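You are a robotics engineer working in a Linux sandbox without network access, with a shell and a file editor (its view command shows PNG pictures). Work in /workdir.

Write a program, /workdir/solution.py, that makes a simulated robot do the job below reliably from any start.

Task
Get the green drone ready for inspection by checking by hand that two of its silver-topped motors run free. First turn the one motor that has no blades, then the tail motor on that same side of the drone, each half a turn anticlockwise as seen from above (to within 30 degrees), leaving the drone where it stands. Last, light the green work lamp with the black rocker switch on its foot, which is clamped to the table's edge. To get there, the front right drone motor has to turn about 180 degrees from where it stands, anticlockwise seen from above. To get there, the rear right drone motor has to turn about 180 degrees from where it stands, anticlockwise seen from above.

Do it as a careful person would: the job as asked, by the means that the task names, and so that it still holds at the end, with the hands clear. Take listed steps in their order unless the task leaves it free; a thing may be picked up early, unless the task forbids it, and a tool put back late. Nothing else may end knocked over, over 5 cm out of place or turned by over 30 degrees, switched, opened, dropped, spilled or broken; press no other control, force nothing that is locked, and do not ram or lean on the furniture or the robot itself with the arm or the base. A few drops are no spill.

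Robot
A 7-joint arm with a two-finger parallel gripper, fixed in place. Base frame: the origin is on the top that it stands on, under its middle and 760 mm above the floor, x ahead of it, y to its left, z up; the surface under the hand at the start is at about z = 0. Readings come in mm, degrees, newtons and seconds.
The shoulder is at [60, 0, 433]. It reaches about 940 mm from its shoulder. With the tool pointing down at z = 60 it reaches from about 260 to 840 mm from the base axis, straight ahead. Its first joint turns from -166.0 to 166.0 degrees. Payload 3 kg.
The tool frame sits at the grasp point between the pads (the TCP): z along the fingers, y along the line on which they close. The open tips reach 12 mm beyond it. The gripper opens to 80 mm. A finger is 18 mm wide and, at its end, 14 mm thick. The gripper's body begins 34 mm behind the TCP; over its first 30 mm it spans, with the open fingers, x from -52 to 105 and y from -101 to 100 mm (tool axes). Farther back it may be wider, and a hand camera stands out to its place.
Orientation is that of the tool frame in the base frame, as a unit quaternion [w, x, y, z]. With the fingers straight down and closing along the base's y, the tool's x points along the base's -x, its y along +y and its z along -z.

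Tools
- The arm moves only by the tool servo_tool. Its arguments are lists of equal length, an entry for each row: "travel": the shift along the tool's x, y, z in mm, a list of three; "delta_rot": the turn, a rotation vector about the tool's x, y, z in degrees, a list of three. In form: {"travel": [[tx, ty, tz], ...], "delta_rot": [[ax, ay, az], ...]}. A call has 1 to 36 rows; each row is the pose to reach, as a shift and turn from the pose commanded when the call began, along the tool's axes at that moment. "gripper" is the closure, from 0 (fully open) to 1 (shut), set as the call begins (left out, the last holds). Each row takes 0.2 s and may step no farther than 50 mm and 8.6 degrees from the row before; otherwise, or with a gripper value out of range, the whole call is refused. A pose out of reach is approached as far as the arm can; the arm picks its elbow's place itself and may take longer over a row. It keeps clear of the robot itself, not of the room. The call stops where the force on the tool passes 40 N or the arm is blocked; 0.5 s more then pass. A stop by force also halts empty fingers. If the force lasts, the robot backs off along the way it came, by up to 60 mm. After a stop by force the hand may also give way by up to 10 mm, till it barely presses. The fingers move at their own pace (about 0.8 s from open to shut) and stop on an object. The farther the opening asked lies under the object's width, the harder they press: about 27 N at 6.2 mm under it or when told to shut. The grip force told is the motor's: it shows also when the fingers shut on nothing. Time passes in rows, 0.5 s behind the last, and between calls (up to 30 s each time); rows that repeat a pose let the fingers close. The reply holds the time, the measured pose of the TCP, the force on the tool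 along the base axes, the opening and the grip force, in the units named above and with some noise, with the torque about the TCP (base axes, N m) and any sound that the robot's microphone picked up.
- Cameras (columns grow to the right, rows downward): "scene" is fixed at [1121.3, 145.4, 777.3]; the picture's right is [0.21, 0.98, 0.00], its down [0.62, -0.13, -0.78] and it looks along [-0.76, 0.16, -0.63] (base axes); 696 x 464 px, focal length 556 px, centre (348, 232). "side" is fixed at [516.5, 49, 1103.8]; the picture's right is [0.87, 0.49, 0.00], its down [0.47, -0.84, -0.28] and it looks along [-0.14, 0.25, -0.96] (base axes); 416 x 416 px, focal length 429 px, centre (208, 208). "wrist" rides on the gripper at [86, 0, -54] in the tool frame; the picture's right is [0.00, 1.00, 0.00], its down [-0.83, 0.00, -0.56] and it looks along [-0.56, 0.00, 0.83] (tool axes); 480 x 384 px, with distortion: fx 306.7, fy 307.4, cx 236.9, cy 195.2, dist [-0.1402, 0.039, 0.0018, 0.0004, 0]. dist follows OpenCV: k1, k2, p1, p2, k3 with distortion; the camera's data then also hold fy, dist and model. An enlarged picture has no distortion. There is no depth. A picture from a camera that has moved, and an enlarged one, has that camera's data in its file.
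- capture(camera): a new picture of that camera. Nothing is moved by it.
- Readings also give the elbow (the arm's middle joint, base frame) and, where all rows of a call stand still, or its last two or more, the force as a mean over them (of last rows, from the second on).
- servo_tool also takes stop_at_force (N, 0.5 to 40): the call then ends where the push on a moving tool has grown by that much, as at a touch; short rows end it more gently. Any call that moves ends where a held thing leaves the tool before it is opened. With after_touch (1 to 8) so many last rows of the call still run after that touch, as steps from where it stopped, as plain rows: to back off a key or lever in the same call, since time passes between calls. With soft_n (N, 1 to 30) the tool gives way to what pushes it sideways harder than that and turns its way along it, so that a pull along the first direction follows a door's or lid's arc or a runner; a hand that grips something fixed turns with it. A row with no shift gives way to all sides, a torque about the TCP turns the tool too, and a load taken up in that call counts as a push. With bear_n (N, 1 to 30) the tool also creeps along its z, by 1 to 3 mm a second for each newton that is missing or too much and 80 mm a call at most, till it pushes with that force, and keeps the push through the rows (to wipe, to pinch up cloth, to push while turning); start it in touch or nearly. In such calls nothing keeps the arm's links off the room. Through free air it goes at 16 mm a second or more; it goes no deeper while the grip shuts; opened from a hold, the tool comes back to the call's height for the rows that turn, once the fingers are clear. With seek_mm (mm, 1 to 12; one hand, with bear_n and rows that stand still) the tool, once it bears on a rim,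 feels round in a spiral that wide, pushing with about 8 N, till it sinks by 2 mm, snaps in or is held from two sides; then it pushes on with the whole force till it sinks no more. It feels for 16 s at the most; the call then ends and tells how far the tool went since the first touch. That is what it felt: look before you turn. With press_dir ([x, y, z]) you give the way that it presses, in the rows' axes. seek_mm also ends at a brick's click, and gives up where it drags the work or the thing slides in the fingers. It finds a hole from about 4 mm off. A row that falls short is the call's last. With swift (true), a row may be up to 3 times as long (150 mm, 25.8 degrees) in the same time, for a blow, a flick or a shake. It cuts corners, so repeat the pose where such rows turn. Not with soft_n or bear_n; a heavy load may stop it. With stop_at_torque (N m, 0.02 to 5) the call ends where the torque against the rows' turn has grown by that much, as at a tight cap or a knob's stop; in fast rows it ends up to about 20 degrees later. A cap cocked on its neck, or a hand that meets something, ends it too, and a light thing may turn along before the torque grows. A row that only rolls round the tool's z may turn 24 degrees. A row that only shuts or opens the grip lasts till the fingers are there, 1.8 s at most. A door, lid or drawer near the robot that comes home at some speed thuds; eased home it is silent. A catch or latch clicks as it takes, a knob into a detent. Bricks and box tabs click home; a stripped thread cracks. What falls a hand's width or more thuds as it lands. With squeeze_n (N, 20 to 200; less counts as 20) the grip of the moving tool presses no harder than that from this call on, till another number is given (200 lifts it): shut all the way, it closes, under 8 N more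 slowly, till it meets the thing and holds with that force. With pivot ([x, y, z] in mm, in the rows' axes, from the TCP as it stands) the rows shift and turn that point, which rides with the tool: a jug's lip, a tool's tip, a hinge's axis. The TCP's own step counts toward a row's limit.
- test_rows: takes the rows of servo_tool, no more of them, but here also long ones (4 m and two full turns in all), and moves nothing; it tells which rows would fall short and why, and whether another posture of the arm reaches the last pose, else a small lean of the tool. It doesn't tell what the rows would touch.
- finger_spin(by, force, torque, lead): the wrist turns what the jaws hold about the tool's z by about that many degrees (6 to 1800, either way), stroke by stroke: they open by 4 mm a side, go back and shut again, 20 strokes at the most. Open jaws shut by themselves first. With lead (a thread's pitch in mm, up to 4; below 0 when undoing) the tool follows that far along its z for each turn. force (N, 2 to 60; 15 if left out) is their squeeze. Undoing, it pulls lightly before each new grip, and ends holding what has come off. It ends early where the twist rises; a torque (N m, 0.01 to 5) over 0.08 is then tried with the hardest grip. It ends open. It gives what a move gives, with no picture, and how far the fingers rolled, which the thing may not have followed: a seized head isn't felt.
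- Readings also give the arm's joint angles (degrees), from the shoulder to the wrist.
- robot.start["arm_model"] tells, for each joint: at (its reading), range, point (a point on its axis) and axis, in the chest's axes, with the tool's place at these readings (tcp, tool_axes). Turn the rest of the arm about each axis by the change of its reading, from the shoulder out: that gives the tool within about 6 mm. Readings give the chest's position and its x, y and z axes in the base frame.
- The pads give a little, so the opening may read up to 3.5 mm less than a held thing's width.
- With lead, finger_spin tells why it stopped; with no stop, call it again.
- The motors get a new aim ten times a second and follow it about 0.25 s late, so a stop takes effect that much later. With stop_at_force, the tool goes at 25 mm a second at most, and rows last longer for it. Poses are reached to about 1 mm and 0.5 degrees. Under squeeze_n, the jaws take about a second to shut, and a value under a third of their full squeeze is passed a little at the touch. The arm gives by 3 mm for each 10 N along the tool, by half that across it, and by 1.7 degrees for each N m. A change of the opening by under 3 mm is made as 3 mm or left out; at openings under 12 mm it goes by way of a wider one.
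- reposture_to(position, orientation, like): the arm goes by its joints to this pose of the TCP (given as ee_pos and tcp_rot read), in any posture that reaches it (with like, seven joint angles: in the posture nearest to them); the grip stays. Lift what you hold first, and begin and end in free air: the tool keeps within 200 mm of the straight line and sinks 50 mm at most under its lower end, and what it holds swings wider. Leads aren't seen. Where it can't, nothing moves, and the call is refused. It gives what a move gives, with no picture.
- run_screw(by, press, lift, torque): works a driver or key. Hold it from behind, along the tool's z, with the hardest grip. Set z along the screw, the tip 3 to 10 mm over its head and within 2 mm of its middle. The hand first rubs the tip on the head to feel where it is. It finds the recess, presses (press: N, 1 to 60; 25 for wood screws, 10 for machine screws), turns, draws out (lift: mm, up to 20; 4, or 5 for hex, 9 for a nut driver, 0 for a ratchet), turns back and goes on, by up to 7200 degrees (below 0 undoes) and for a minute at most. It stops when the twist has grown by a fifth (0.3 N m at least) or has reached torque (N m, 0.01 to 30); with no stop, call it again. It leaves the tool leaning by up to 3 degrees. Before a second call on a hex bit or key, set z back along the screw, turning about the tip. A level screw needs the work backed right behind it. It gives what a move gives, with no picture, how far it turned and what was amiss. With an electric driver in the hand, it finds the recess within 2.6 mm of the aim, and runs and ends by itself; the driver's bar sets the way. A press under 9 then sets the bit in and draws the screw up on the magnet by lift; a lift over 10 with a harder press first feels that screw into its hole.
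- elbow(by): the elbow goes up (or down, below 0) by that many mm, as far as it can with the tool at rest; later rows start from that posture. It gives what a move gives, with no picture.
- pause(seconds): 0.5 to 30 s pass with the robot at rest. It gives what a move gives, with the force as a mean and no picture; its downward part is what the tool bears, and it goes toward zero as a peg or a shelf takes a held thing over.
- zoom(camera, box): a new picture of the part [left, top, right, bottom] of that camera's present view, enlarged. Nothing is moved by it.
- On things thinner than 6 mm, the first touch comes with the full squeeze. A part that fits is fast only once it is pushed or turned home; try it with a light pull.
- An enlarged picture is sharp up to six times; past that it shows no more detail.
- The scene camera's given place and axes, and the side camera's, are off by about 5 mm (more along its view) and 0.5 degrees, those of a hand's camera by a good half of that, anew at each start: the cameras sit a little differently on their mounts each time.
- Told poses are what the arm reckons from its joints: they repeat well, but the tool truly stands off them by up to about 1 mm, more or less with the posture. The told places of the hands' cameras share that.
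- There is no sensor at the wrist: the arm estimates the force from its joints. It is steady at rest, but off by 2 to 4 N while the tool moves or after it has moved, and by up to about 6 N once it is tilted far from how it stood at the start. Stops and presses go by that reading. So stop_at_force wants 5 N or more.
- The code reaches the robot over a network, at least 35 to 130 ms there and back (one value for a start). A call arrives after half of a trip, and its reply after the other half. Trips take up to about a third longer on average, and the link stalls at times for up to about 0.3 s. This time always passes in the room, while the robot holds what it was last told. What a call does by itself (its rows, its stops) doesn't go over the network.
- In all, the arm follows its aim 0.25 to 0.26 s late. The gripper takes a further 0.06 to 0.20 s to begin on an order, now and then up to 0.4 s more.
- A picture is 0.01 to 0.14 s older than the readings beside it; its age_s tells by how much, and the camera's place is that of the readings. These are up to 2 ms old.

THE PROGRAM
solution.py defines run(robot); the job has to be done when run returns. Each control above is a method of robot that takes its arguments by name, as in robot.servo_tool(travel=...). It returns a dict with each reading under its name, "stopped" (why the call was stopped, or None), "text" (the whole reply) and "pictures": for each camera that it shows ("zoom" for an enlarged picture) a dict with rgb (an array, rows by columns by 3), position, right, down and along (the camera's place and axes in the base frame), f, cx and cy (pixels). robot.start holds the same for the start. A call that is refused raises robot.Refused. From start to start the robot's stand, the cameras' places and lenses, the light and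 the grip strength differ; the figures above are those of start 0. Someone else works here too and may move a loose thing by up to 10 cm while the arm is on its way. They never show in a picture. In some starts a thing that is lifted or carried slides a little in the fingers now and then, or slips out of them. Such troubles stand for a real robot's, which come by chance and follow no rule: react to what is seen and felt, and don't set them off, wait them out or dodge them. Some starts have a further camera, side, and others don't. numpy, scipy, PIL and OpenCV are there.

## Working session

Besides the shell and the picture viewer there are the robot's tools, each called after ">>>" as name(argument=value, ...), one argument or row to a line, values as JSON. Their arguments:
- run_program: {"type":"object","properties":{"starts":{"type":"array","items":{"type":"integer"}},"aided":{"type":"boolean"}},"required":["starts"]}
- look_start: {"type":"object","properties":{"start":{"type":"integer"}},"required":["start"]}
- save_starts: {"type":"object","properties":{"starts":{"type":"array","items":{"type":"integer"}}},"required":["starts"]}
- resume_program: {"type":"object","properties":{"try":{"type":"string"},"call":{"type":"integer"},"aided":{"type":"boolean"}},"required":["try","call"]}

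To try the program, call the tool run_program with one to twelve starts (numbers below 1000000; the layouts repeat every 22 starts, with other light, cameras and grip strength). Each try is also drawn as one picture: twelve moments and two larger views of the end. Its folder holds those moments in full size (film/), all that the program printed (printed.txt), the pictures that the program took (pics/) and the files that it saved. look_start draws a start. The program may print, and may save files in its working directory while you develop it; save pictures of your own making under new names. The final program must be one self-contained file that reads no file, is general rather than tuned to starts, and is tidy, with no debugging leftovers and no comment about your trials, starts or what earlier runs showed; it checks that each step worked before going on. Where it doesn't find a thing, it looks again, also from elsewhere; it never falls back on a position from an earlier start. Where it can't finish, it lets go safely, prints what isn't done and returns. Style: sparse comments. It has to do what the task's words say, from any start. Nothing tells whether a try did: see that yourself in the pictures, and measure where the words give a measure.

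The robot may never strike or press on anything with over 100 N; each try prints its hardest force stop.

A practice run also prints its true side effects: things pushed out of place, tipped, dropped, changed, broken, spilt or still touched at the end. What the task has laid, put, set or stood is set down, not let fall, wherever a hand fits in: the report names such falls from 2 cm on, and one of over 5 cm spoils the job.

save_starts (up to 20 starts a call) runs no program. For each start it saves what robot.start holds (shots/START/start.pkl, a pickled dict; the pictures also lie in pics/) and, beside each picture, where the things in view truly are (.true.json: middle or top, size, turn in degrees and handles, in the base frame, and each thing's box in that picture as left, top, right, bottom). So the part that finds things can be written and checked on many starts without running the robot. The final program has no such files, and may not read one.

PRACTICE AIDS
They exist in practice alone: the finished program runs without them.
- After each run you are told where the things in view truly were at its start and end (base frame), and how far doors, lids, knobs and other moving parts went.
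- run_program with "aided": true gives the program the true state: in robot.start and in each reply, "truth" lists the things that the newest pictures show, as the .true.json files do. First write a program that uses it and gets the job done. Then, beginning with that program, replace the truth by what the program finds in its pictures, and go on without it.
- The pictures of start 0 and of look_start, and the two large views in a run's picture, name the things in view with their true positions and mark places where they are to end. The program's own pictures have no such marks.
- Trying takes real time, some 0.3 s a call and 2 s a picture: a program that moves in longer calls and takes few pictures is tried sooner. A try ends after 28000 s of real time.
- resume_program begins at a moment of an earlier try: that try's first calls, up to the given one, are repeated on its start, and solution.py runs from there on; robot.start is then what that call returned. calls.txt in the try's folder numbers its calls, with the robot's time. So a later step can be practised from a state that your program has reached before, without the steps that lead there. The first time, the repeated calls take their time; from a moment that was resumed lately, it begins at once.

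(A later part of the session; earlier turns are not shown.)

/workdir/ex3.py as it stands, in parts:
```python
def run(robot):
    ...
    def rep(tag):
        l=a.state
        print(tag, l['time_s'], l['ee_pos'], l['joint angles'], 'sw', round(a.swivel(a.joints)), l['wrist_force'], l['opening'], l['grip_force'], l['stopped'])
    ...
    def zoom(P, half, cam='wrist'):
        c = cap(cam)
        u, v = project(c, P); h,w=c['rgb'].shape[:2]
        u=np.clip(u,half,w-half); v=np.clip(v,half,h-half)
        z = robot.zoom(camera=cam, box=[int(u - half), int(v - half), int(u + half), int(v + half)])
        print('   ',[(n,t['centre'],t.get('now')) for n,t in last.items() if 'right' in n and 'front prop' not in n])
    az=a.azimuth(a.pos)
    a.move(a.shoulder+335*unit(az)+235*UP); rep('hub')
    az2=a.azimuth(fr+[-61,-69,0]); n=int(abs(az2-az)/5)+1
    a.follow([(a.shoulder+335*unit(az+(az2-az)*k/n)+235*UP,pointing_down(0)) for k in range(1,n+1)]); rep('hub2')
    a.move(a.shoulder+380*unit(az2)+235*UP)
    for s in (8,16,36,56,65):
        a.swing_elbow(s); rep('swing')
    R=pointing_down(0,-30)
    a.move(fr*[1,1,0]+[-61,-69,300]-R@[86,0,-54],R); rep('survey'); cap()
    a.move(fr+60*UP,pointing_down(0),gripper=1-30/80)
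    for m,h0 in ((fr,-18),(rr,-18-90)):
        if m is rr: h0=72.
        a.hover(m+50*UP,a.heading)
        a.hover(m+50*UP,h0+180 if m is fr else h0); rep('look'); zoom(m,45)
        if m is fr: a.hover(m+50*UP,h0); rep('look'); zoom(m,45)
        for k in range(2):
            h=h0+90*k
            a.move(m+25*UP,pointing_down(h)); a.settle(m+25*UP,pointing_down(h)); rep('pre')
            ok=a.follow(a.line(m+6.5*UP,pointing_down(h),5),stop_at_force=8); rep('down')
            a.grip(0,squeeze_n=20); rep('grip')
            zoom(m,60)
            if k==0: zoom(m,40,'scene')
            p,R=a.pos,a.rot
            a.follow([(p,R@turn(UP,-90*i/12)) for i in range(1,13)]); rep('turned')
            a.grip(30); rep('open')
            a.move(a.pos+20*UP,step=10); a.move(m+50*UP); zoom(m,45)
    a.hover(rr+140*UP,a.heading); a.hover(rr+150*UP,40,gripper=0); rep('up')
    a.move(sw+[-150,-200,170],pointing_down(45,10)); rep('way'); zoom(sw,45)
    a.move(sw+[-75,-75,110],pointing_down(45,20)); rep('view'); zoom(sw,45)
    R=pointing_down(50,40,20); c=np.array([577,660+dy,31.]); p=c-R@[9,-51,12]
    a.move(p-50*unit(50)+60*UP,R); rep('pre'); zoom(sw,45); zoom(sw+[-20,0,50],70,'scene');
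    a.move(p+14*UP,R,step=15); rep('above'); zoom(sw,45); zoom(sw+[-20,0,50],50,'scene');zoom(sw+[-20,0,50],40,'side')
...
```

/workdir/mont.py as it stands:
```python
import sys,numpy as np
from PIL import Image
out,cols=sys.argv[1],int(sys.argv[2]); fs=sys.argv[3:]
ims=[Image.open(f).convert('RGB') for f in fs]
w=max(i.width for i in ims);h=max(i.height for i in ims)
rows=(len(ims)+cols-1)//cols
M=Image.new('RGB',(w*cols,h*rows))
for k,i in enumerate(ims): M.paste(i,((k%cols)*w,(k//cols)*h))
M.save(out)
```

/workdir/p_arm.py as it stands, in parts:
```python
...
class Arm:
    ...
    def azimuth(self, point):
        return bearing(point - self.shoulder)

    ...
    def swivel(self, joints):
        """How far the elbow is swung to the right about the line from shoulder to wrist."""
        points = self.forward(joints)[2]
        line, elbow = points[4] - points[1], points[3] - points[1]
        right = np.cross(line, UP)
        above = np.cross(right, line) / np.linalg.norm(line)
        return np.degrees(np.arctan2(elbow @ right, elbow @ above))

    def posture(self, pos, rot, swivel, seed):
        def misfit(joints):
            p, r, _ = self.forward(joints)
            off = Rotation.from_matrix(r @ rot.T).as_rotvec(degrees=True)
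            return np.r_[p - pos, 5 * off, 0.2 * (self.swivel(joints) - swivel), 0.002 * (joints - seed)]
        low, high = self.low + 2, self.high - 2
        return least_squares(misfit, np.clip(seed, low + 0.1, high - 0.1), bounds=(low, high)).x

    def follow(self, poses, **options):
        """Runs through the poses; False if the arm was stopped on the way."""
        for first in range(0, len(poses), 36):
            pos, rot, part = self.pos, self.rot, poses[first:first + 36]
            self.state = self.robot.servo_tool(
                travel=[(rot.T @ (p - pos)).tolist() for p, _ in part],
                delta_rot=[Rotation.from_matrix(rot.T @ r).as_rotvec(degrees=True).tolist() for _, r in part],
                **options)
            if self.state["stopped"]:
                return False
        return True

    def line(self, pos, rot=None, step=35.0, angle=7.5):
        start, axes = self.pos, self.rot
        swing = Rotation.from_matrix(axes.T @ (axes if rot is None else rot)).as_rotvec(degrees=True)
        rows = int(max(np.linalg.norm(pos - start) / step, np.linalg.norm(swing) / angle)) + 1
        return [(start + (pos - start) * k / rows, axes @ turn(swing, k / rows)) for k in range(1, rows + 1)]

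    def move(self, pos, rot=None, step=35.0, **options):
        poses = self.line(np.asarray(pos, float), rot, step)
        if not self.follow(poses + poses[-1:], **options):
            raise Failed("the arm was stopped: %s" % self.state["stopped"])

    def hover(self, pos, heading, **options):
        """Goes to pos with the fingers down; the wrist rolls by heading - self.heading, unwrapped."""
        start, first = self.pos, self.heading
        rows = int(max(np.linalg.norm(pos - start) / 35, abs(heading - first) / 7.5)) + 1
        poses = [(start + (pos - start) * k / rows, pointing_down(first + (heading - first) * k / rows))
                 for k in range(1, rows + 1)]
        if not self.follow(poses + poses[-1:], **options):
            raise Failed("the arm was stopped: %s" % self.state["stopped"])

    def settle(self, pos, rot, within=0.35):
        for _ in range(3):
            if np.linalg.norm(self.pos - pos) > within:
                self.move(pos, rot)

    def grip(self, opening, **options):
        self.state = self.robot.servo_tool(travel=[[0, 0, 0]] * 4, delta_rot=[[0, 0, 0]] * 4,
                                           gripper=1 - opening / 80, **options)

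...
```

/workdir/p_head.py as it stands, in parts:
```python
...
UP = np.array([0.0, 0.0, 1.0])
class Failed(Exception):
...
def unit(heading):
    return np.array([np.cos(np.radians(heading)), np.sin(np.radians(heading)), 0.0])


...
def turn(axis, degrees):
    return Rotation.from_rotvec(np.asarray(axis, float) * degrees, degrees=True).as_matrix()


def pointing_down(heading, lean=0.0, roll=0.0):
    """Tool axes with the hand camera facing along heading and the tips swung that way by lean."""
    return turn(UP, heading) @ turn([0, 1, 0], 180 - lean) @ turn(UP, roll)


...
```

```bash
cd /workdir; grep -v "^    " runs/006_start0/printed.txt | cut -c1-200 | head -50; grep -o "rear propeller', [^)]*)" runs/006_start0/printed.txt | uniq; python3 mont.py v/m.png 4 $(ls runs/006_start0/pics/*zoom.png | head -12)
```

```text
hub 1.3 [371.6, 120.8, 235.3] [18.8, -12.1, 2.9, 168.1, 1.5, 24.0, 20.2] sw -1 [1.2, -1.1, 0.8] 80.0 0.0 None
hub2 2.7 [394.3, 29.8, 234.4] [10.5, -11.7, -6.2, 167.8, -2.8, 23.9, 6.9] sw 1 [-0.1, 0.1, 0.7] 80.0 0.1 None
swing 6.1 [438.5, 34.6, 234.6] [58.7, -8.4, -56.9, 159.5, -16.2, 26.0, 16.7] sw 7 [0.0, -0.6, 0.5] 80.0 0.1 None
swing 7.3 [439.0, 34.5, 234.8] [73.0, -13.7, -73.7, 158.6, -28.7, 28.3, 25.6] sw 13 [0.2, 0.4, -0.2] 80.0 0.0 None
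swing 8.7 [438.8, 34.8, 235.3] [82.5, -30.2, -86.4, 155.9, -53.0, 39.3, 42.4] sw 30 [-0.4, -0.6, 0.1] 80.0 0.0 None
swing 10.1 [438.5, 35.3, 234.8] [84.6, -49.6, -89.1, 153.8, -68.8, 55.0, 52.1] sw 50 [-0.5, 0.0, -0.3] 80.0 0.0 None
swing 11.2 [438.5, 35.4, 234.8] [85.0, -60.7, -89.3, 153.1, -75.2, 64.6, 55.0] sw 61 [-0.4, -0.8, 0.6] 80.0 0.1 None
survey 12.9 [431.4, 29.2, 210.9] [102.0, -61.5, -99.6, 135.5, -51.7, 84.0, 44.9] sw 60 [0.7, -0.2, 1.3] 80.0 0.1 None
look 20.9 [445.0, 98.3, 102.1] [114.0, -60.6, -117.3, 144.0, -92.3, 51.0, -90.4] sw 55 [0.1, -0.3, -0.3] 29.6 0.0 None
look 26.6 [444.6, 97.8, 101.8] [110.8, -65.6, -115.5, 144.3, -95.4, 55.4, 89.4] sw 61 [0.4, -0.1, 0.3] 29.6 0.0 None
pre 30.5 [445.5, 98.1, 77.0] [113.4, -67.7, -119.3, 142.1, -98.9, 54.5, 90.2] sw 61 [-0.1, -0.8, 1.1] 29.6 0.0 None
down 31.9 [444.3, 97.9, 58.6] [115.2, -69.3, -121.8, 140.6, -101.2, 54.5, 91.6] sw 61 [0.3, -0.9, 0.1] 29.6 0.0 None
grip 33.8 [444.4, 97.9, 58.6] [115.2, -69.3, -121.8, 140.6, -101.2, 54.4, 91.6] sw 61 [0.3, -1.1, 0.1] 15.4 16.9 None
turned 37.1 [444.2, 97.8, 58.7] [118.6, -64.4, -124.4, 140.4, -98.8, 48.9, 2.4] sw 55 [0.2, -1.6, 1.0] 15.2 17.0 None
open 38.6 [444.3, 97.8, 58.6] [118.6, -64.4, -124.3, 140.4, -98.8, 48.9, 2.4] sw 55 [0.3, -1.3, 0.9] 30.4 0.1 None
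pre 44.7 [444.8, 98.3, 76.8] [117.0, -62.4, -121.7, 142.0, -96.1, 49.4, 0.9] sw 55 [0.1, 0.1, 0.1] 30.4 0.0 None
down 46.1 [445.2, 97.9, 58.9] [118.7, -64.5, -124.3, 140.2, -98.7, 49.0, 2.3] sw 55 [0.4, -1.2, 0.7] 30.4 0.0 None
grip 48.1 [445.2, 98.0, 58.9] [118.7, -64.5, -124.3, 140.3, -98.7, 49.0, 2.3] sw 55 [0.5, -0.9, 0.7] 15.4 16.6 None
turned 51.2 [445.2, 97.6, 58.9] [121.9, -60.4, -126.7, 140.1, -96.6, 44.6, -87.5] sw 50 [1.0, 0.0, 0.8] 15.4 16.7 None
open 52.7 [445.2, 97.6, 58.9] [121.8, -60.5, -126.7, 140.1, -96.6, 44.7, -87.4] sw 50 [0.3, -0.9, -0.1] 30.4 0.1 None
look 60.1 [482.1, -19.2, 87.8] [108.4, -53.5, -125.8, 139.0, -87.0, 40.7, -18.0] sw 44 [0.2, -0.2, 0.5] 30.4 0.1 None
pre 64.1 [482.2, -19.0, 63.5] [110.8, -56.8, -128.9, 136.6, -90.0, 40.7, -16.8] sw 45 [-0.1, -0.7, 0.4] 30.4 0.0 None
down 65.4 [482.1, -19.7, 44.5] [112.4, -59.3, -131.4, 134.8, -93.7, 40.1, -14.9] sw 45 [0.1, 0.3, 1.0] 30.4 0.0 None
grip 67.4 [482.0, -19.8, 44.5] [112.4, -59.3, -131.4, 134.8, -93.6, 40.2, -15.0] sw 45 [0.2, 0.2, 1.2] 15.6 17.7 None
turned 70.6 [481.9, -20.0, 44.5] [114.1, -57.7, -132.8, 134.8, -92.4, 38.4, -104.8] sw 43 [0.6, -0.3, 0.5] 15.6 17.6 None
open 72.2 [481.9, -20.0, 44.4] [114.1, -57.7, -132.8, 134.8, -92.4, 38.4, -104.8] sw 43 [0.4, -0.5, 0.4] 29.6 0.0 None
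pre 78.5 [481.8, -19.7, 62.8] [112.6, -55.0, -130.6, 136.7, -89.5, 38.5, -106.6] sw 43 [0.6, -1.0, 0.7] 29.6 0.1 None
down 79.9 [482.1, -20.0, 44.8] [114.2, -57.6, -132.8, 134.8, -92.3, 38.3, -104.8] sw 43 [0.6, 0.6, -0.6] 29.6 0.1 None
grip 81.8 [482.1, -20.0, 44.9] [114.2, -57.6, -132.8, 134.8, -92.3, 38.4, -104.8] sw 43 [0.8, 0.6, -0.6] 15.6 16.7 None
turned 84.9 [481.6, -20.2, 44.9] [114.5, -57.1, -133.3, 134.9, -92.0, 37.6, -194.8] sw 42 [-0.3, -1.1, 0.3] 15.6 16.9 None
open 86.5 [481.6, -20.2, 44.9] [114.5, -57.1, -133.3, 134.9, -92.0, 37.6, -194.8] sw 42 [-0.1, -1.2, 0.4] 29.6 0.0 None
up 96.8 [482.2, -20.2, 187.2] [126.1, -14.6, -134.3, 150.4, -29.2, 22.1, -21.7] sw 10 [-0.2, 0.0, -1.0] 80.0 0.0 None
way 100.4 [420.6, 460.0, 198.6] [163.6, -63.0, -108.3, 120.1, -82.7, 55.7, 54.8] sw 58 [-0.2, -0.7, 1.0] 80.0 0.1 None
view 101.6 [447.0, 502.1, 177.6] [163.7, -98.8, -93.5, 111.6, -109.4, 81.6, 51.5] sw 96 [-0.4, 0.1, -1.3] 80.0 0.0 None
pre 102.5 [447.0, 503.4, 177.6] [163.7, -98.7, -93.7, 112.0, -110.2, 81.1, 51.9] sw 96 [-0.3, -0.6, 0.2] 80.0 0.0 None
above 103.6 [446.9, 503.4, 177.5] [163.7, -98.7, -93.7, 112.0, -110.2, 81.1, 51.9] sw 96 [-0.3, -0.6, 0.1] 80.0 0.0 None
Traceback (most recent call last):
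  File "solution.py", line 221, in run
  File "solution.py", line 117, in follow
Refused: row 1 steps farther than a row can; nothing moved
rear propeller', [473.0, -36.0, 40.0], 0.0)
rear propeller', [473.0, -35.0, 40.0], 0.0)
rear propeller', [472.0, -34.0, 42.0], -6.7)
rear propeller', [499.0, -21.0, 40.0], 18.1)
rear propeller', [497.0, -30.0, 42.0], -7.5)
rear propeller', [484.0, -3.0, 40.0], 18.8)
```

View /workdir/v/m.png

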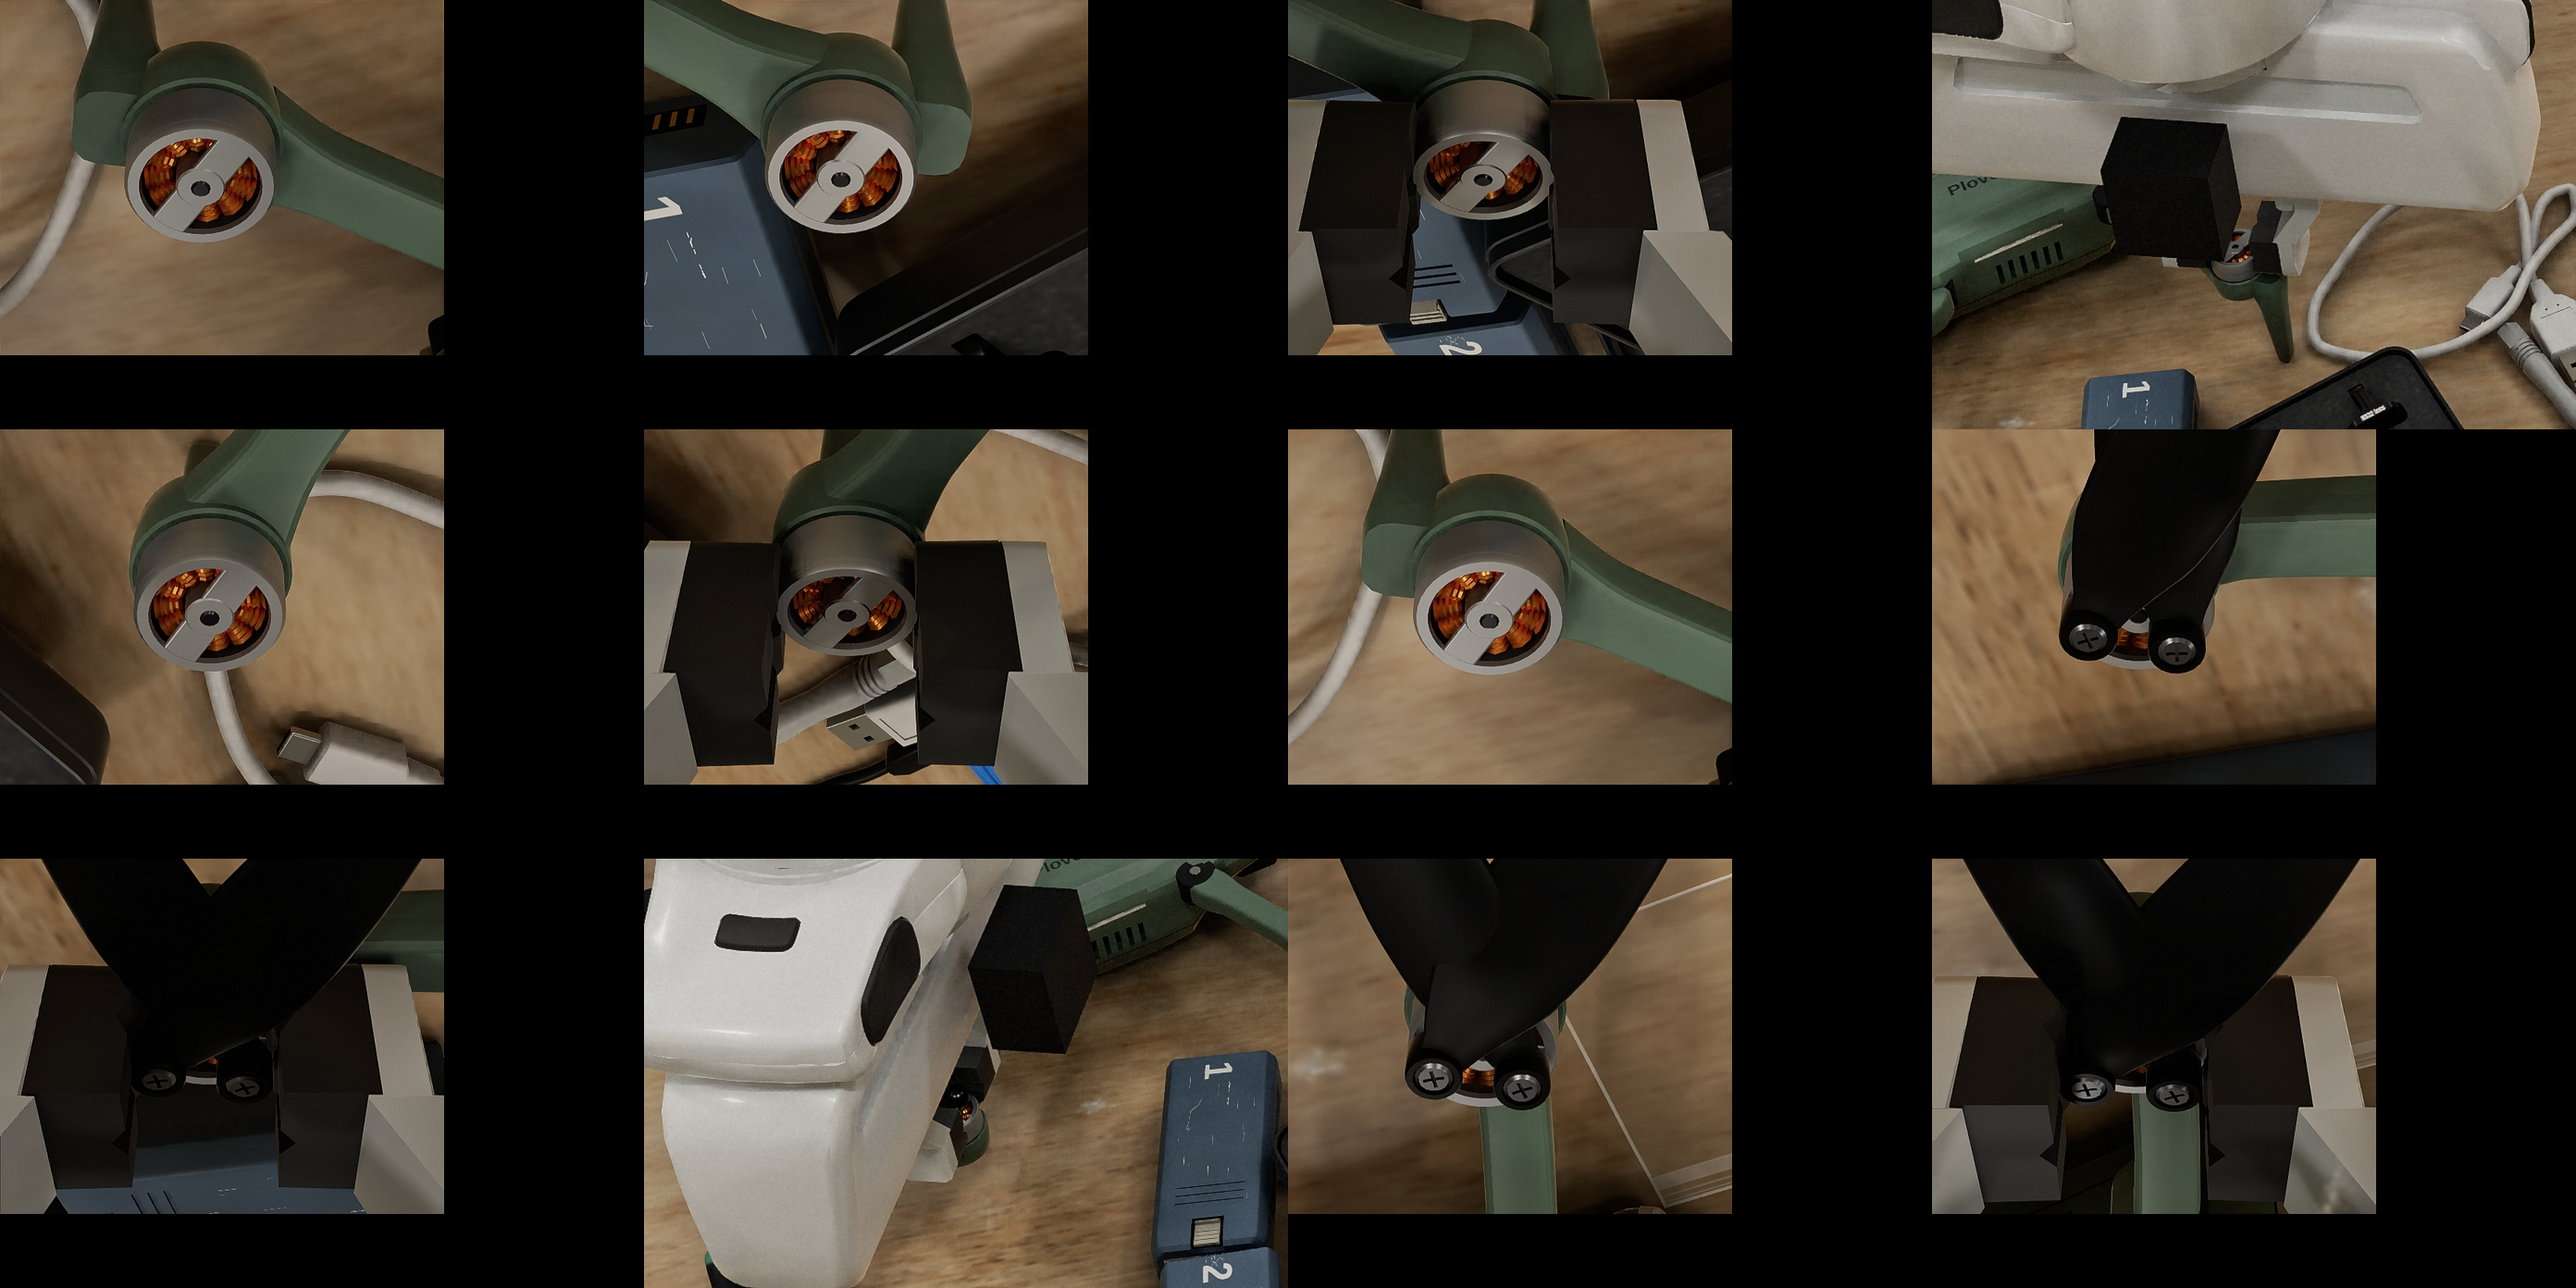

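```bash
cd /workdir; python3 - <<'E'
s=open('p_arm.py').read()
i=s.index('    def follow(')
s=s[:i]+'''    def follow(self, poses, **options):
        """Runs through the poses; False if the arm was stopped or fell short."""
        for first in range(0, len(poses), 36):
            pos, rot, part = self.pos, self.rot, poses[first:first + 36]
            self.state = self.robot.servo_tool(
                travel=[(rot.T @ (p - pos)).tolist() for p, _ in part],
                delta_rot=[Rotation.from_matrix(rot.T @ r).as_rotvec(degrees=True).tolist() for _, r in part],
                **options)
            askew = Rotation.from_matrix(self.rot.T @ part[-1][1]).magnitude()
            if self.state["stopped"] or np.linalg.norm(self.pos - part[-1][0]) > 5 or askew > 0.06:
                return False
        return True

    def travel(self, poses, **options):
        if not self.follow(poses + poses[-1:], **options):
            raise Failed("the arm did not get to %s (%s)" % (np.round(poses[-1][0]), self.state["stopped"]))

    def line(self, pos, rot=None, step=35.0):
        start, axes = self.pos, self.rot
        swing = Rotation.from_matrix(axes.T @ (axes if rot is None else rot)).as_rotvec(degrees=True)
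        rows = int(max(np.linalg.norm(pos - start) / step, np.linalg.norm(swing) / 7.5)) + 1
        return [(start + (pos - start) * k / rows, axes @ turn(swing, k / rows)) for k in range(1, rows + 1)]

    def move(self, pos, rot=None, step=35.0, **options):
        self.travel(self.line(pos, rot, step), **options)

    def hover(self, pos, heading, **options):
        """Goes to pos with the fingers down; the wrist rolls by heading - self.heading, unwrapped."""
        start, first = self.pos, self.heading
        rows = int(max(np.linalg.norm(pos - start) / 35, abs(heading - first) / 7.5)) + 1
        self.travel([(start + (pos - start) * k / rows, pointing_down(first + (heading - first) * k / rows))
                     for k in range(1, rows + 1)], **options)

    def settle(self, pos, rot, within=0.4):
        for _ in range(2):
            if np.linalg.norm(self.pos - pos) > within:
                self.move(pos, rot)

    def grip(self, opening, **options):
        self.state = self.robot.servo_tool(travel=[[0, 0, 0]] * 4, delta_rot=[[0, 0, 0]] * 4,
                                           gripper=1 - opening / 80, **options)

    def swing_elbow(self, swivel):
        """Swings the elbow out and down in small steps, with the tool at rest."""
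        pos, rot, side = self.pos, self.rot, np.sign(swivel)
        x, y, z, w = Rotation.from_matrix(rot).as_quat()
        for _ in range(8):
            now, seed = self.swivel(self.joints), self.joints
            if side * (swivel - now) < 10:
                return
            if side * now < 15:
                seed[:3] = self.azimuth(pos) - 85 * side, 20, 85 * side
                seed[4], seed[6] = -40 * side, seed[6] + 25 * side
            like = self.posture(pos, rot, now + np.clip(swivel - now, -22, 22), seed)
            self.state = self.robot.reposture_to(position=pos.tolist(), orientation=[w, x, y, z],
                                                 like=like.tolist())
            if self.state["stopped"]:
                break
        raise Failed("the elbow could not be swung aside")


'''
open('p_arm.py','w').write(s)
s=open('ex3.py').read()
s=s.replace("    for s in (8,16,36,56,65):\n        a.swing_elbow(s); rep('swing')","    for s in (20,40,65):\n        a.swing_elbow(s); rep('swing')")
s=s.replace("h0=72.","h0=63.")
s=s.replace("""            a.move(m+25*UP,pointing_down(h)); a.settle(m+25*UP,pointing_down(h)); rep('pre')
            ok=a.follow(a.line(m+6.5*UP,""","""            off=unit(h)*(5.5 if m is rr else 0)
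            a.move(m+off+25*UP,pointing_down(h)); a.settle(m+off+25*UP,pointing_down(h)); rep('pre')
            ok=a.follow(a.line(m+off+6.5*UP,""")
s=s.replace("a.follow([(p,R@turn(UP,-90*i/12))","a.follow([(p-off+turn(UP,90*i/12)@off,R@turn(UP,-90*i/12))")
s=s.replace("            zoom(m,60)\n            if k==0: zoom(m,40,'scene')\n","            if m is rr and k==0: zoom(m,60)\n")
open('ex3.py','w').write(s)
E
cat p_head.py p_arm.py ex3.py > solution.py
```

```text
(no output)
```

>>> run_program(
  starts=[0],
  aided=true,
)

```text
start 0: the program ran to its end; ended at 107 s after 94 calls; force stops 0; side effects: none; picture: runs/007_start0/film.png
truly, at the start (base frame, mm): front right drone motor middle [445.0, 98.0, 48.0], turned to 0.0 degrees (shut 0.0, open 360.0); rear right drone motor middle [482.0, -20.0, 34.0], turned to 0.0 degrees (shut 0.0, open 360.0); work lamp switch middle [570.0, 660.0, 28.0], turned to -0.0 degrees (shut 0.0, open 20.0); front right drone arm middle [437.0, 93.0, 35.0], turned to 90.0 degrees (shut 0.0, open 90.0); drone power button middle [377.0, 51.0, 44.0], slid to -0.0 (shut 0.0, open 2.0); plain right-hand front propeller middle [307.0, 34.0, 54.0], turned to -0.0 degrees (shut 0.0, open 360.0); plain right-hand front propeller middle [303.0, 34.0, 56.0], turned to -0.0 degrees (shut 0.0, open 360.0); front left drone motor middle [293.0, 50.0, 48.0], turned to -0.0 degrees (shut 0.0, open 360.0); lens filter middle [498.0, 132.0, 23.0], turned 21.0 degrees; green drone middle [384.0, 29.0, 22.0], turned 108.0 degrees; white usb lead middle [426.0, 171.0, 7.0]; front left drone arm middle [304.0, 50.0, 35.0], turned to 90.0 degrees (shut 0.0, open 90.0); lens filter middle [510.0, 102.0, 22.0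], turned 21.0 degrees; small white plug middle [444.0, 178.0, 3.0], turned -41.0 degrees; lens filter middle [524.0, 142.0, 20.0], turned 21.0 degrees; white usb plug middle [463.0, 199.0, 4.0], turned 15.0 degrees
truly, at the end (base frame, mm): front right drone motor middle [446.0, 98.0, 48.0], turned to 184.4 degrees (shut 0.0, open 360.0); rear right drone motor middle [482.0, -20.0, 34.0], turned to 173.2 degrees (shut 0.0, open 360.0); work lamp switch middle [570.0, 660.0, 28.0], turned to 20.0 degrees (shut 0.0, open 20.0); green work lamp plug middle [573.0, 500.0, 58.0], turned -90.0 degrees; green work lamp cord middle [548.0, 552.0, 6.0]; rubber stamp middle [380.0, 590.0, 39.0], turned -10.0 degrees; pen middle [425.0, 470.0, 5.0], turned -98.0 degrees; ink pad middle [420.0, 700.0, 8.0], turned -90.0 degrees; dusting brush middle [355.0, 460.0, 8.0], turned -87.0 degrees; black usb plug middle [539.0, 342.0, 4.0], turned 130.0 degrees; throttle stick middle [231.0, 490.0, 50.0], turned to -0.0 degrees (shut 0.0, open 25.0); service card middle [250.0, 680.0, 0.0], turned -86.0 degrees; drone remote middle [225.0, 431.0, 16.0], turned -83.0 degrees; yaw stick middle [245.0, 375.0, 50.0], turned to -0.0 degrees (shut 0.0, open 25.0); remote's MOTORS button middle [190.0, 454.0, 33.0], slid to -0.0 (shut 0.0, open 2.0); black usb lead middle [536.0, 267.0, 2.0]
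truly, parts that move: front right drone motor turns from 0 (shut) to 360 (open) degrees: 0 at the start, 0 to 184.4 on the way, 184.4 at the end; rear right drone motor turns from 0 (shut) to 360 (open) degrees: 0 at the start, -9 to 173.2 on the way, 173.2 at the end; work lamp switch turns from 0 (shut) to 20 (open) degrees: -0 at the start, -0 to 20 on the way, 20 at the end; front right drone arm turns from 0 (shut) to 90 (open) degrees: 90 at the start, 89.1 to 90 on the way, 90 at the end; drone power button slides from 0 (shut) to 2 (open) mm: -0 at the start, -0 to -0 on the way, -0 at the end; plain right-hand front propeller turns from 0 (shut) to 360 (open) degrees: -0 at the start, -0 to -0 on the way, -0 at the end; plain right-hand front propeller turns from 0 (shut) to 360 (open) degrees: -0 at the start, -0 to -0 on the way, -0 at the end; front left drone motor turns from 0 (shut) to 360 (open) degrees: -0 at the start, -0 to -0 on the way, -0 at the end
] 79.8 0.0 None
    [('front right drone motor', [446.0, 98.0, 48.0], 184.4), ('rear right drone motor', [482.0, -20.0, 34.0], 173.2), ('plain right-hand rear propeller', [493.0, -5.0, 40.0], 1.7), ('front right drone arm', [435.0, 93.0, 35.0], 89.1), ('rear right drone arm', [459.0, -15.0, 26.0], 51.9), ('plain right-hand green-tipped propeller', [557.0, -47.0, 4.0], None)]
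    [('front right drone motor', [446.0, 98.0, 48.0], 184.4), ('rear right drone motor', [482.0, -20.0, 34.0], 173.2), ('plain right-hand rear propeller', [493.0, -5.0, 40.0], 1.7), ('front right drone arm', [435.0, 93.0, 35.0], 89.1), ('rear right drone arm', [459.0, -15.0, 26.0], 51.9), ('plain right-hand green-tipped propeller', [557.0, -47.0, 4.0], None)]
    [('front right drone motor', [446.0, 98.0, 48.0], 184.4), ('rear right drone motor', [482.0, -20.0, 34.0], 173.2), ('plain right-hand rear propeller', [493.0, -5.0, 40.0], 1.7), ('front right drone arm', [435.0, 93.0, 35.0], 89.1), ('rear right drone arm', [459.0, -15.0, 26.0], 51.9), ('plain right-hand green-tipped propeller', [557.0, -47.0, 4.0], None)]
press 103.2 [551.4, 699.0, 53.4] [44.3, 92.1, 19.8, 38.7, -55.2, 13.9, 56.1] sw 21 [0.5, -1.6, 5.6] 79.6 0.1 None
time_s: 103.2
ee_pos: [551.4, 699.0, 53.4]
tcp_rot: [0.285, -0.246, 0.906, 0.193]
wrist_force: [0.5, -1.6, 5.6]
ft_torque: [0.06, -0.25, 0.02]
opening: 79.6
grip_force: 0.1
joint angles: [44.3, 92.1, 19.8, 38.7, -55.2, 13.9, 56.1]
elbow: [263.9, 239.1, 344.0]
joints allow a turn about the tool's z of: [110.0, -260.0]
chest position: [-0.2, 0.1, 433.2]
chest axes: [[1.0, 0.0, 0.0001], [0.0, 1.0, 0.0001], [-0.0001, -0.0001, 1.0]]
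heard: click
    [('front right drone motor', [446.0, 98.0, 48.0], 184.4), ('rear right drone motor', [482.0, -20.0, 34.0], 173.2), ('plain right-hand rear propeller', [493.0, -5.0, 40.0], 1.7), ('front right drone arm', [435.0, 93.0, 35.0], 89.1), ('rear right drone arm', [459.0, -15.0, 26.0], 51.9), ('plain right-hand green-tipped propeller', [557.0, -47.0, 4.0], None)]
view 107.0 [494.3, 585.8, 137.9] [27.9, 55.1, 27.5, 92.3, -56.2, 24.9, 45.5] sw 23 [-0.2, 0.3, -0.2] 79.8 0.0 None
    [('front right drone motor', [446.0, 98.0, 48.0], 184.4), ('rear right drone motor', [482.0, -20.0, 34.0], 173.2), ('plain right-hand rear propeller', [493.0, -5.0, 40.0], 1.7), ('front right drone arm', [435.0, 93.0, 35.0], 89.1), ('rear right drone arm', [459.0, -15.0, 26.0], 51.9), ('plain right-hand green-tipped propeller', [557.0, -47.0, 4.0], None)]
```

```bash
cd /workdir; grep -v "^    " runs/007_start0/printed.txt | cut -c1-200 | head -38; grep -o "rear propeller', [^)]*)" runs/007_start0/printed.txt | uniq; ls runs/007_start0/pics/*png | xargs -n1 basename | tr '\n' ' '; python3 mont.py v/m.png 4 $(ls runs/007_start0/pics/*zoom.png | tail -n +5)
```

```text
hub 1.4 [371.8, 120.7, 234.6] [18.7, -11.9, 2.9, 168.0, 1.5, 23.9, 20.2] sw -1 [0.8, -0.8, 0.7] 80.0 0.0 None
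hub2 2.7 [394.2, 30.2, 235.5] [10.5, -12.0, -6.2, 167.8, -2.8, 24.2, 7.0] sw 1 [-0.2, 0.5, 0.2] 80.0 0.1 None
swing 8.1 [438.9, 34.2, 234.2] [-100.5, 20.9, 97.5, 157.4, -40.9, 32.2, 33.8] sw 21 [-0.3, 0.5, -0.1] 80.0 0.0 None
swing 9.4 [438.7, 34.3, 234.4] [-96.4, 38.5, 91.5, 154.8, -60.1, 45.4, 46.6] sw 39 [-0.2, -0.3, 0.0] 80.0 0.2 None
swing 10.8 [438.9, 34.3, 234.8] [-95.3, 62.0, 90.6, 153.0, -75.5, 65.1, 54.8] sw 62 [0.5, -1.0, -0.2] 80.0 0.1 None
survey 12.4 [431.2, 29.2, 210.0] [-77.8, 62.5, 80.6, 135.2, -52.6, 85.1, 45.6] sw 61 [1.4, -0.5, 1.1] 80.0 0.0 None
look 20.3 [444.6, 98.6, 102.3] [-66.7, 61.6, 63.1, 144.1, -93.0, 51.8, -90.6] sw 56 [-0.1, -0.3, -0.2] 29.6 0.0 None
look 26.2 [445.6, 97.4, 102.1] [-69.4, 66.2, 64.9, 144.1, -95.0, 56.1, 89.0] sw 61 [-0.4, -0.2, 0.5] 29.6 0.1 None
pre 29.2 [444.6, 97.1, 76.5] [-66.5, 67.6, 60.8, 142.2, -98.9, 55.1, 90.9] sw 61 [0.1, -0.6, 0.0] 29.6 0.0 None
down 30.6 [445.3, 99.0, 58.9] [-65.1, 70.0, 58.4, 140.3, -100.8, 54.6, 90.6] sw 62 [0.4, -0.9, 0.1] 29.6 0.0 None
grip 32.5 [445.3, 99.0, 58.8] [-65.1, 70.0, 58.4, 140.3, -100.8, 54.7, 90.6] sw 62 [0.5, -0.6, 0.1] 15.4 16.8 None
turned 35.5 [445.1, 99.0, 58.8] [-61.3, 64.5, 55.7, 140.2, -98.6, 48.9, 2.1] sw 55 [0.8, -0.4, -0.5] 15.4 16.7 None
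open 37.1 [445.1, 99.0, 58.8] [-61.3, 64.6, 55.7, 140.2, -98.6, 49.0, 2.1] sw 55 [0.8, -0.4, -0.3] 30.4 0.1 None
pre 42.4 [445.4, 97.9, 77.3] [-62.9, 62.1, 58.1, 142.0, -96.5, 48.9, 1.6] sw 54 [0.4, -0.3, -0.3] 30.4 0.0 None
down 43.8 [444.5, 97.3, 57.9] [-61.3, 64.6, 55.7, 140.2, -98.6, 49.4, 2.2] sw 55 [-0.1, -0.8, -0.2] 30.4 0.1 None
grip 45.7 [444.5, 97.8, 58.1] [-61.3, 64.5, 55.7, 140.3, -98.8, 49.2, 2.3] sw 55 [0.4, -1.3, 2.3] 15.2 15.9 None
turned 48.7 [444.4, 97.8, 58.2] [-57.9, 60.3, 53.1, 140.1, -96.5, 44.5, -87.3] sw 50 [0.0, -0.3, 0.1] 15.6 16.1 None
open 50.2 [444.5, 97.8, 58.2] [-57.9, 60.3, 53.1, 140.1, -96.5, 44.5, -87.3] sw 50 [-0.3, -0.9, 0.0] 29.6 0.1 None
look 57.8 [481.2, -19.8, 88.1] [-71.3, 53.0, 54.1, 139.1, -86.8, 40.5, -9.2] sw 43 [0.5, -0.5, 0.7] 29.6 0.0 None
pre 60.8 [485.0, -15.0, 63.1] [-67.6, 56.2, 50.4, 136.2, -90.2, 39.9, -6.8] sw 44 [-0.3, -0.3, -0.2] 29.6 0.0 None
down 62.2 [484.4, -15.0, 44.5] [-65.7, 58.5, 48.0, 134.3, -91.8, 39.6, -5.8] sw 44 [0.4, -2.4, -0.1] 29.6 0.1 None
grip 64.0 [484.6, -14.7, 44.6] [-65.9, 58.6, 48.0, 134.3, -91.6, 39.3, -6.2] sw 44 [0.7, -0.8, 0.7] 15.6 16.8 None
turned 67.1 [476.8, -16.7, 44.4] [-65.4, 57.0, 46.8, 135.5, -92.1, 37.9, -95.4] sw 43 [-0.8, -0.2, -0.7] 15.6 16.1 None
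open 68.6 [476.8, -16.8, 44.4] [-65.4, 57.0, 46.7, 135.5, -92.1, 37.9, -95.3] sw 43 [-0.5, -0.4, -1.0] 29.6 0.1 None
pre 72.0 [477.4, -17.2, 63.2] [-67.1, 54.2, 48.7, 137.4, -89.9, 37.1, -96.5] sw 42 [-0.9, 0.1, -0.2] 29.6 0.0 None
down 73.4 [477.4, -17.3, 44.4] [-65.6, 57.2, 46.8, 135.5, -93.0, 37.9, -94.8] sw 43 [-0.2, -0.2, 0.8] 29.6 0.1 None
grip 75.4 [477.6, -17.4, 44.4] [-65.6, 57.2, 46.9, 135.3, -92.1, 38.2, -95.6] sw 43 [0.3, -0.6, -0.2] 15.6 16.1 None
turned 78.3 [479.6, -24.6, 44.4] [-65.0, 56.1, 45.8, 135.1, -91.5, 36.7, -186.2] sw 41 [0.8, -0.4, 0.6] 15.6 16.9 None
open 79.9 [479.5, -24.8, 44.3] [-65.0, 56.1, 45.8, 135.0, -91.5, 36.7, -186.3] sw 41 [0.8, -0.7, 0.9] 29.6 0.0 None
up 90.0 [482.0, -19.8, 187.8] [-54.1, 14.4, 45.9, 150.7, -27.8, 21.6, -23.1] sw 10 [-0.8, -0.8, 0.9] 79.8 0.1 None
way 93.6 [420.4, 460.1, 197.4] [12.5, 31.9, 37.1, 123.7, -45.1, 26.6, 38.9] sw 19 [-0.1, -0.9, 0.1] 79.8 0.1 None
view 95.5 [494.8, 584.8, 138.2] [28.5, 54.7, 26.7, 92.4, -54.7, 24.7, 43.9] sw 22 [-0.4, -1.3, -0.3] 79.8 0.0 None
pre 97.2 [518.8, 660.1, 117.0] [46.1, 66.4, 5.0, 72.5, -68.6, 2.5, 84.4] sw 5 [0.3, -1.7, -0.1] 79.8 0.0 None
above 99.2 [550.4, 698.1, 71.3] [43.1, 86.7, 18.6, 45.8, -57.3, 12.6, 60.3] sw 20 [-0.7, -1.3, -0.8] 79.8 0.0 None
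press 103.2 [551.4, 699.0, 53.4] [44.3, 92.1, 19.8, 38.7, -55.2, 13.9, 56.1] sw 21 [0.5, -1.6, 5.6] 79.6 0.1 None
time_s: 103.2
ee_pos: [551.4, 699.0, 53.4]
tcp_rot: [0.285, -0.246, 0.906, 0.193]
rear propeller', [473.0, -36.0, 40.0], 0.0)
rear propeller', [473.0, -34.0, 40.0], 0.2)
rear propeller', [471.0, -34.0, 42.0], 0.7)
rear propeller', [497.0, -29.0, 40.0], 1.0)
rear propeller', [493.0, -5.0, 40.0], 1.7)
000_scene.png 000_side.png 000_wrist.png 009_wrist.png 015_wrist.png 016_zoom.png 019_wrist.png 020_zoom.png 032_wrist.png 033_zoom.png 045_wrist.png 046_zoom.png 050_wrist.png 051_zoom.png 058_wrist.png 059_zoom.png 065_wrist.png 066_zoom.png 076_wrist.png 077_zoom.png 082_wrist.png 083_zoom.png 086_wrist.png 087_zoom.png 089_wrist.png 090_zoom.png 091_scene.png 092_zoom.png 094_wrist.png 095_zoom.png 096_scene.png 097_zoom.png 098_side.png 099_zoom.png 101_scene.png 102_zoom.png 106_wrist.png 107_zoom.png 108_scene.png 109_side.png 
```

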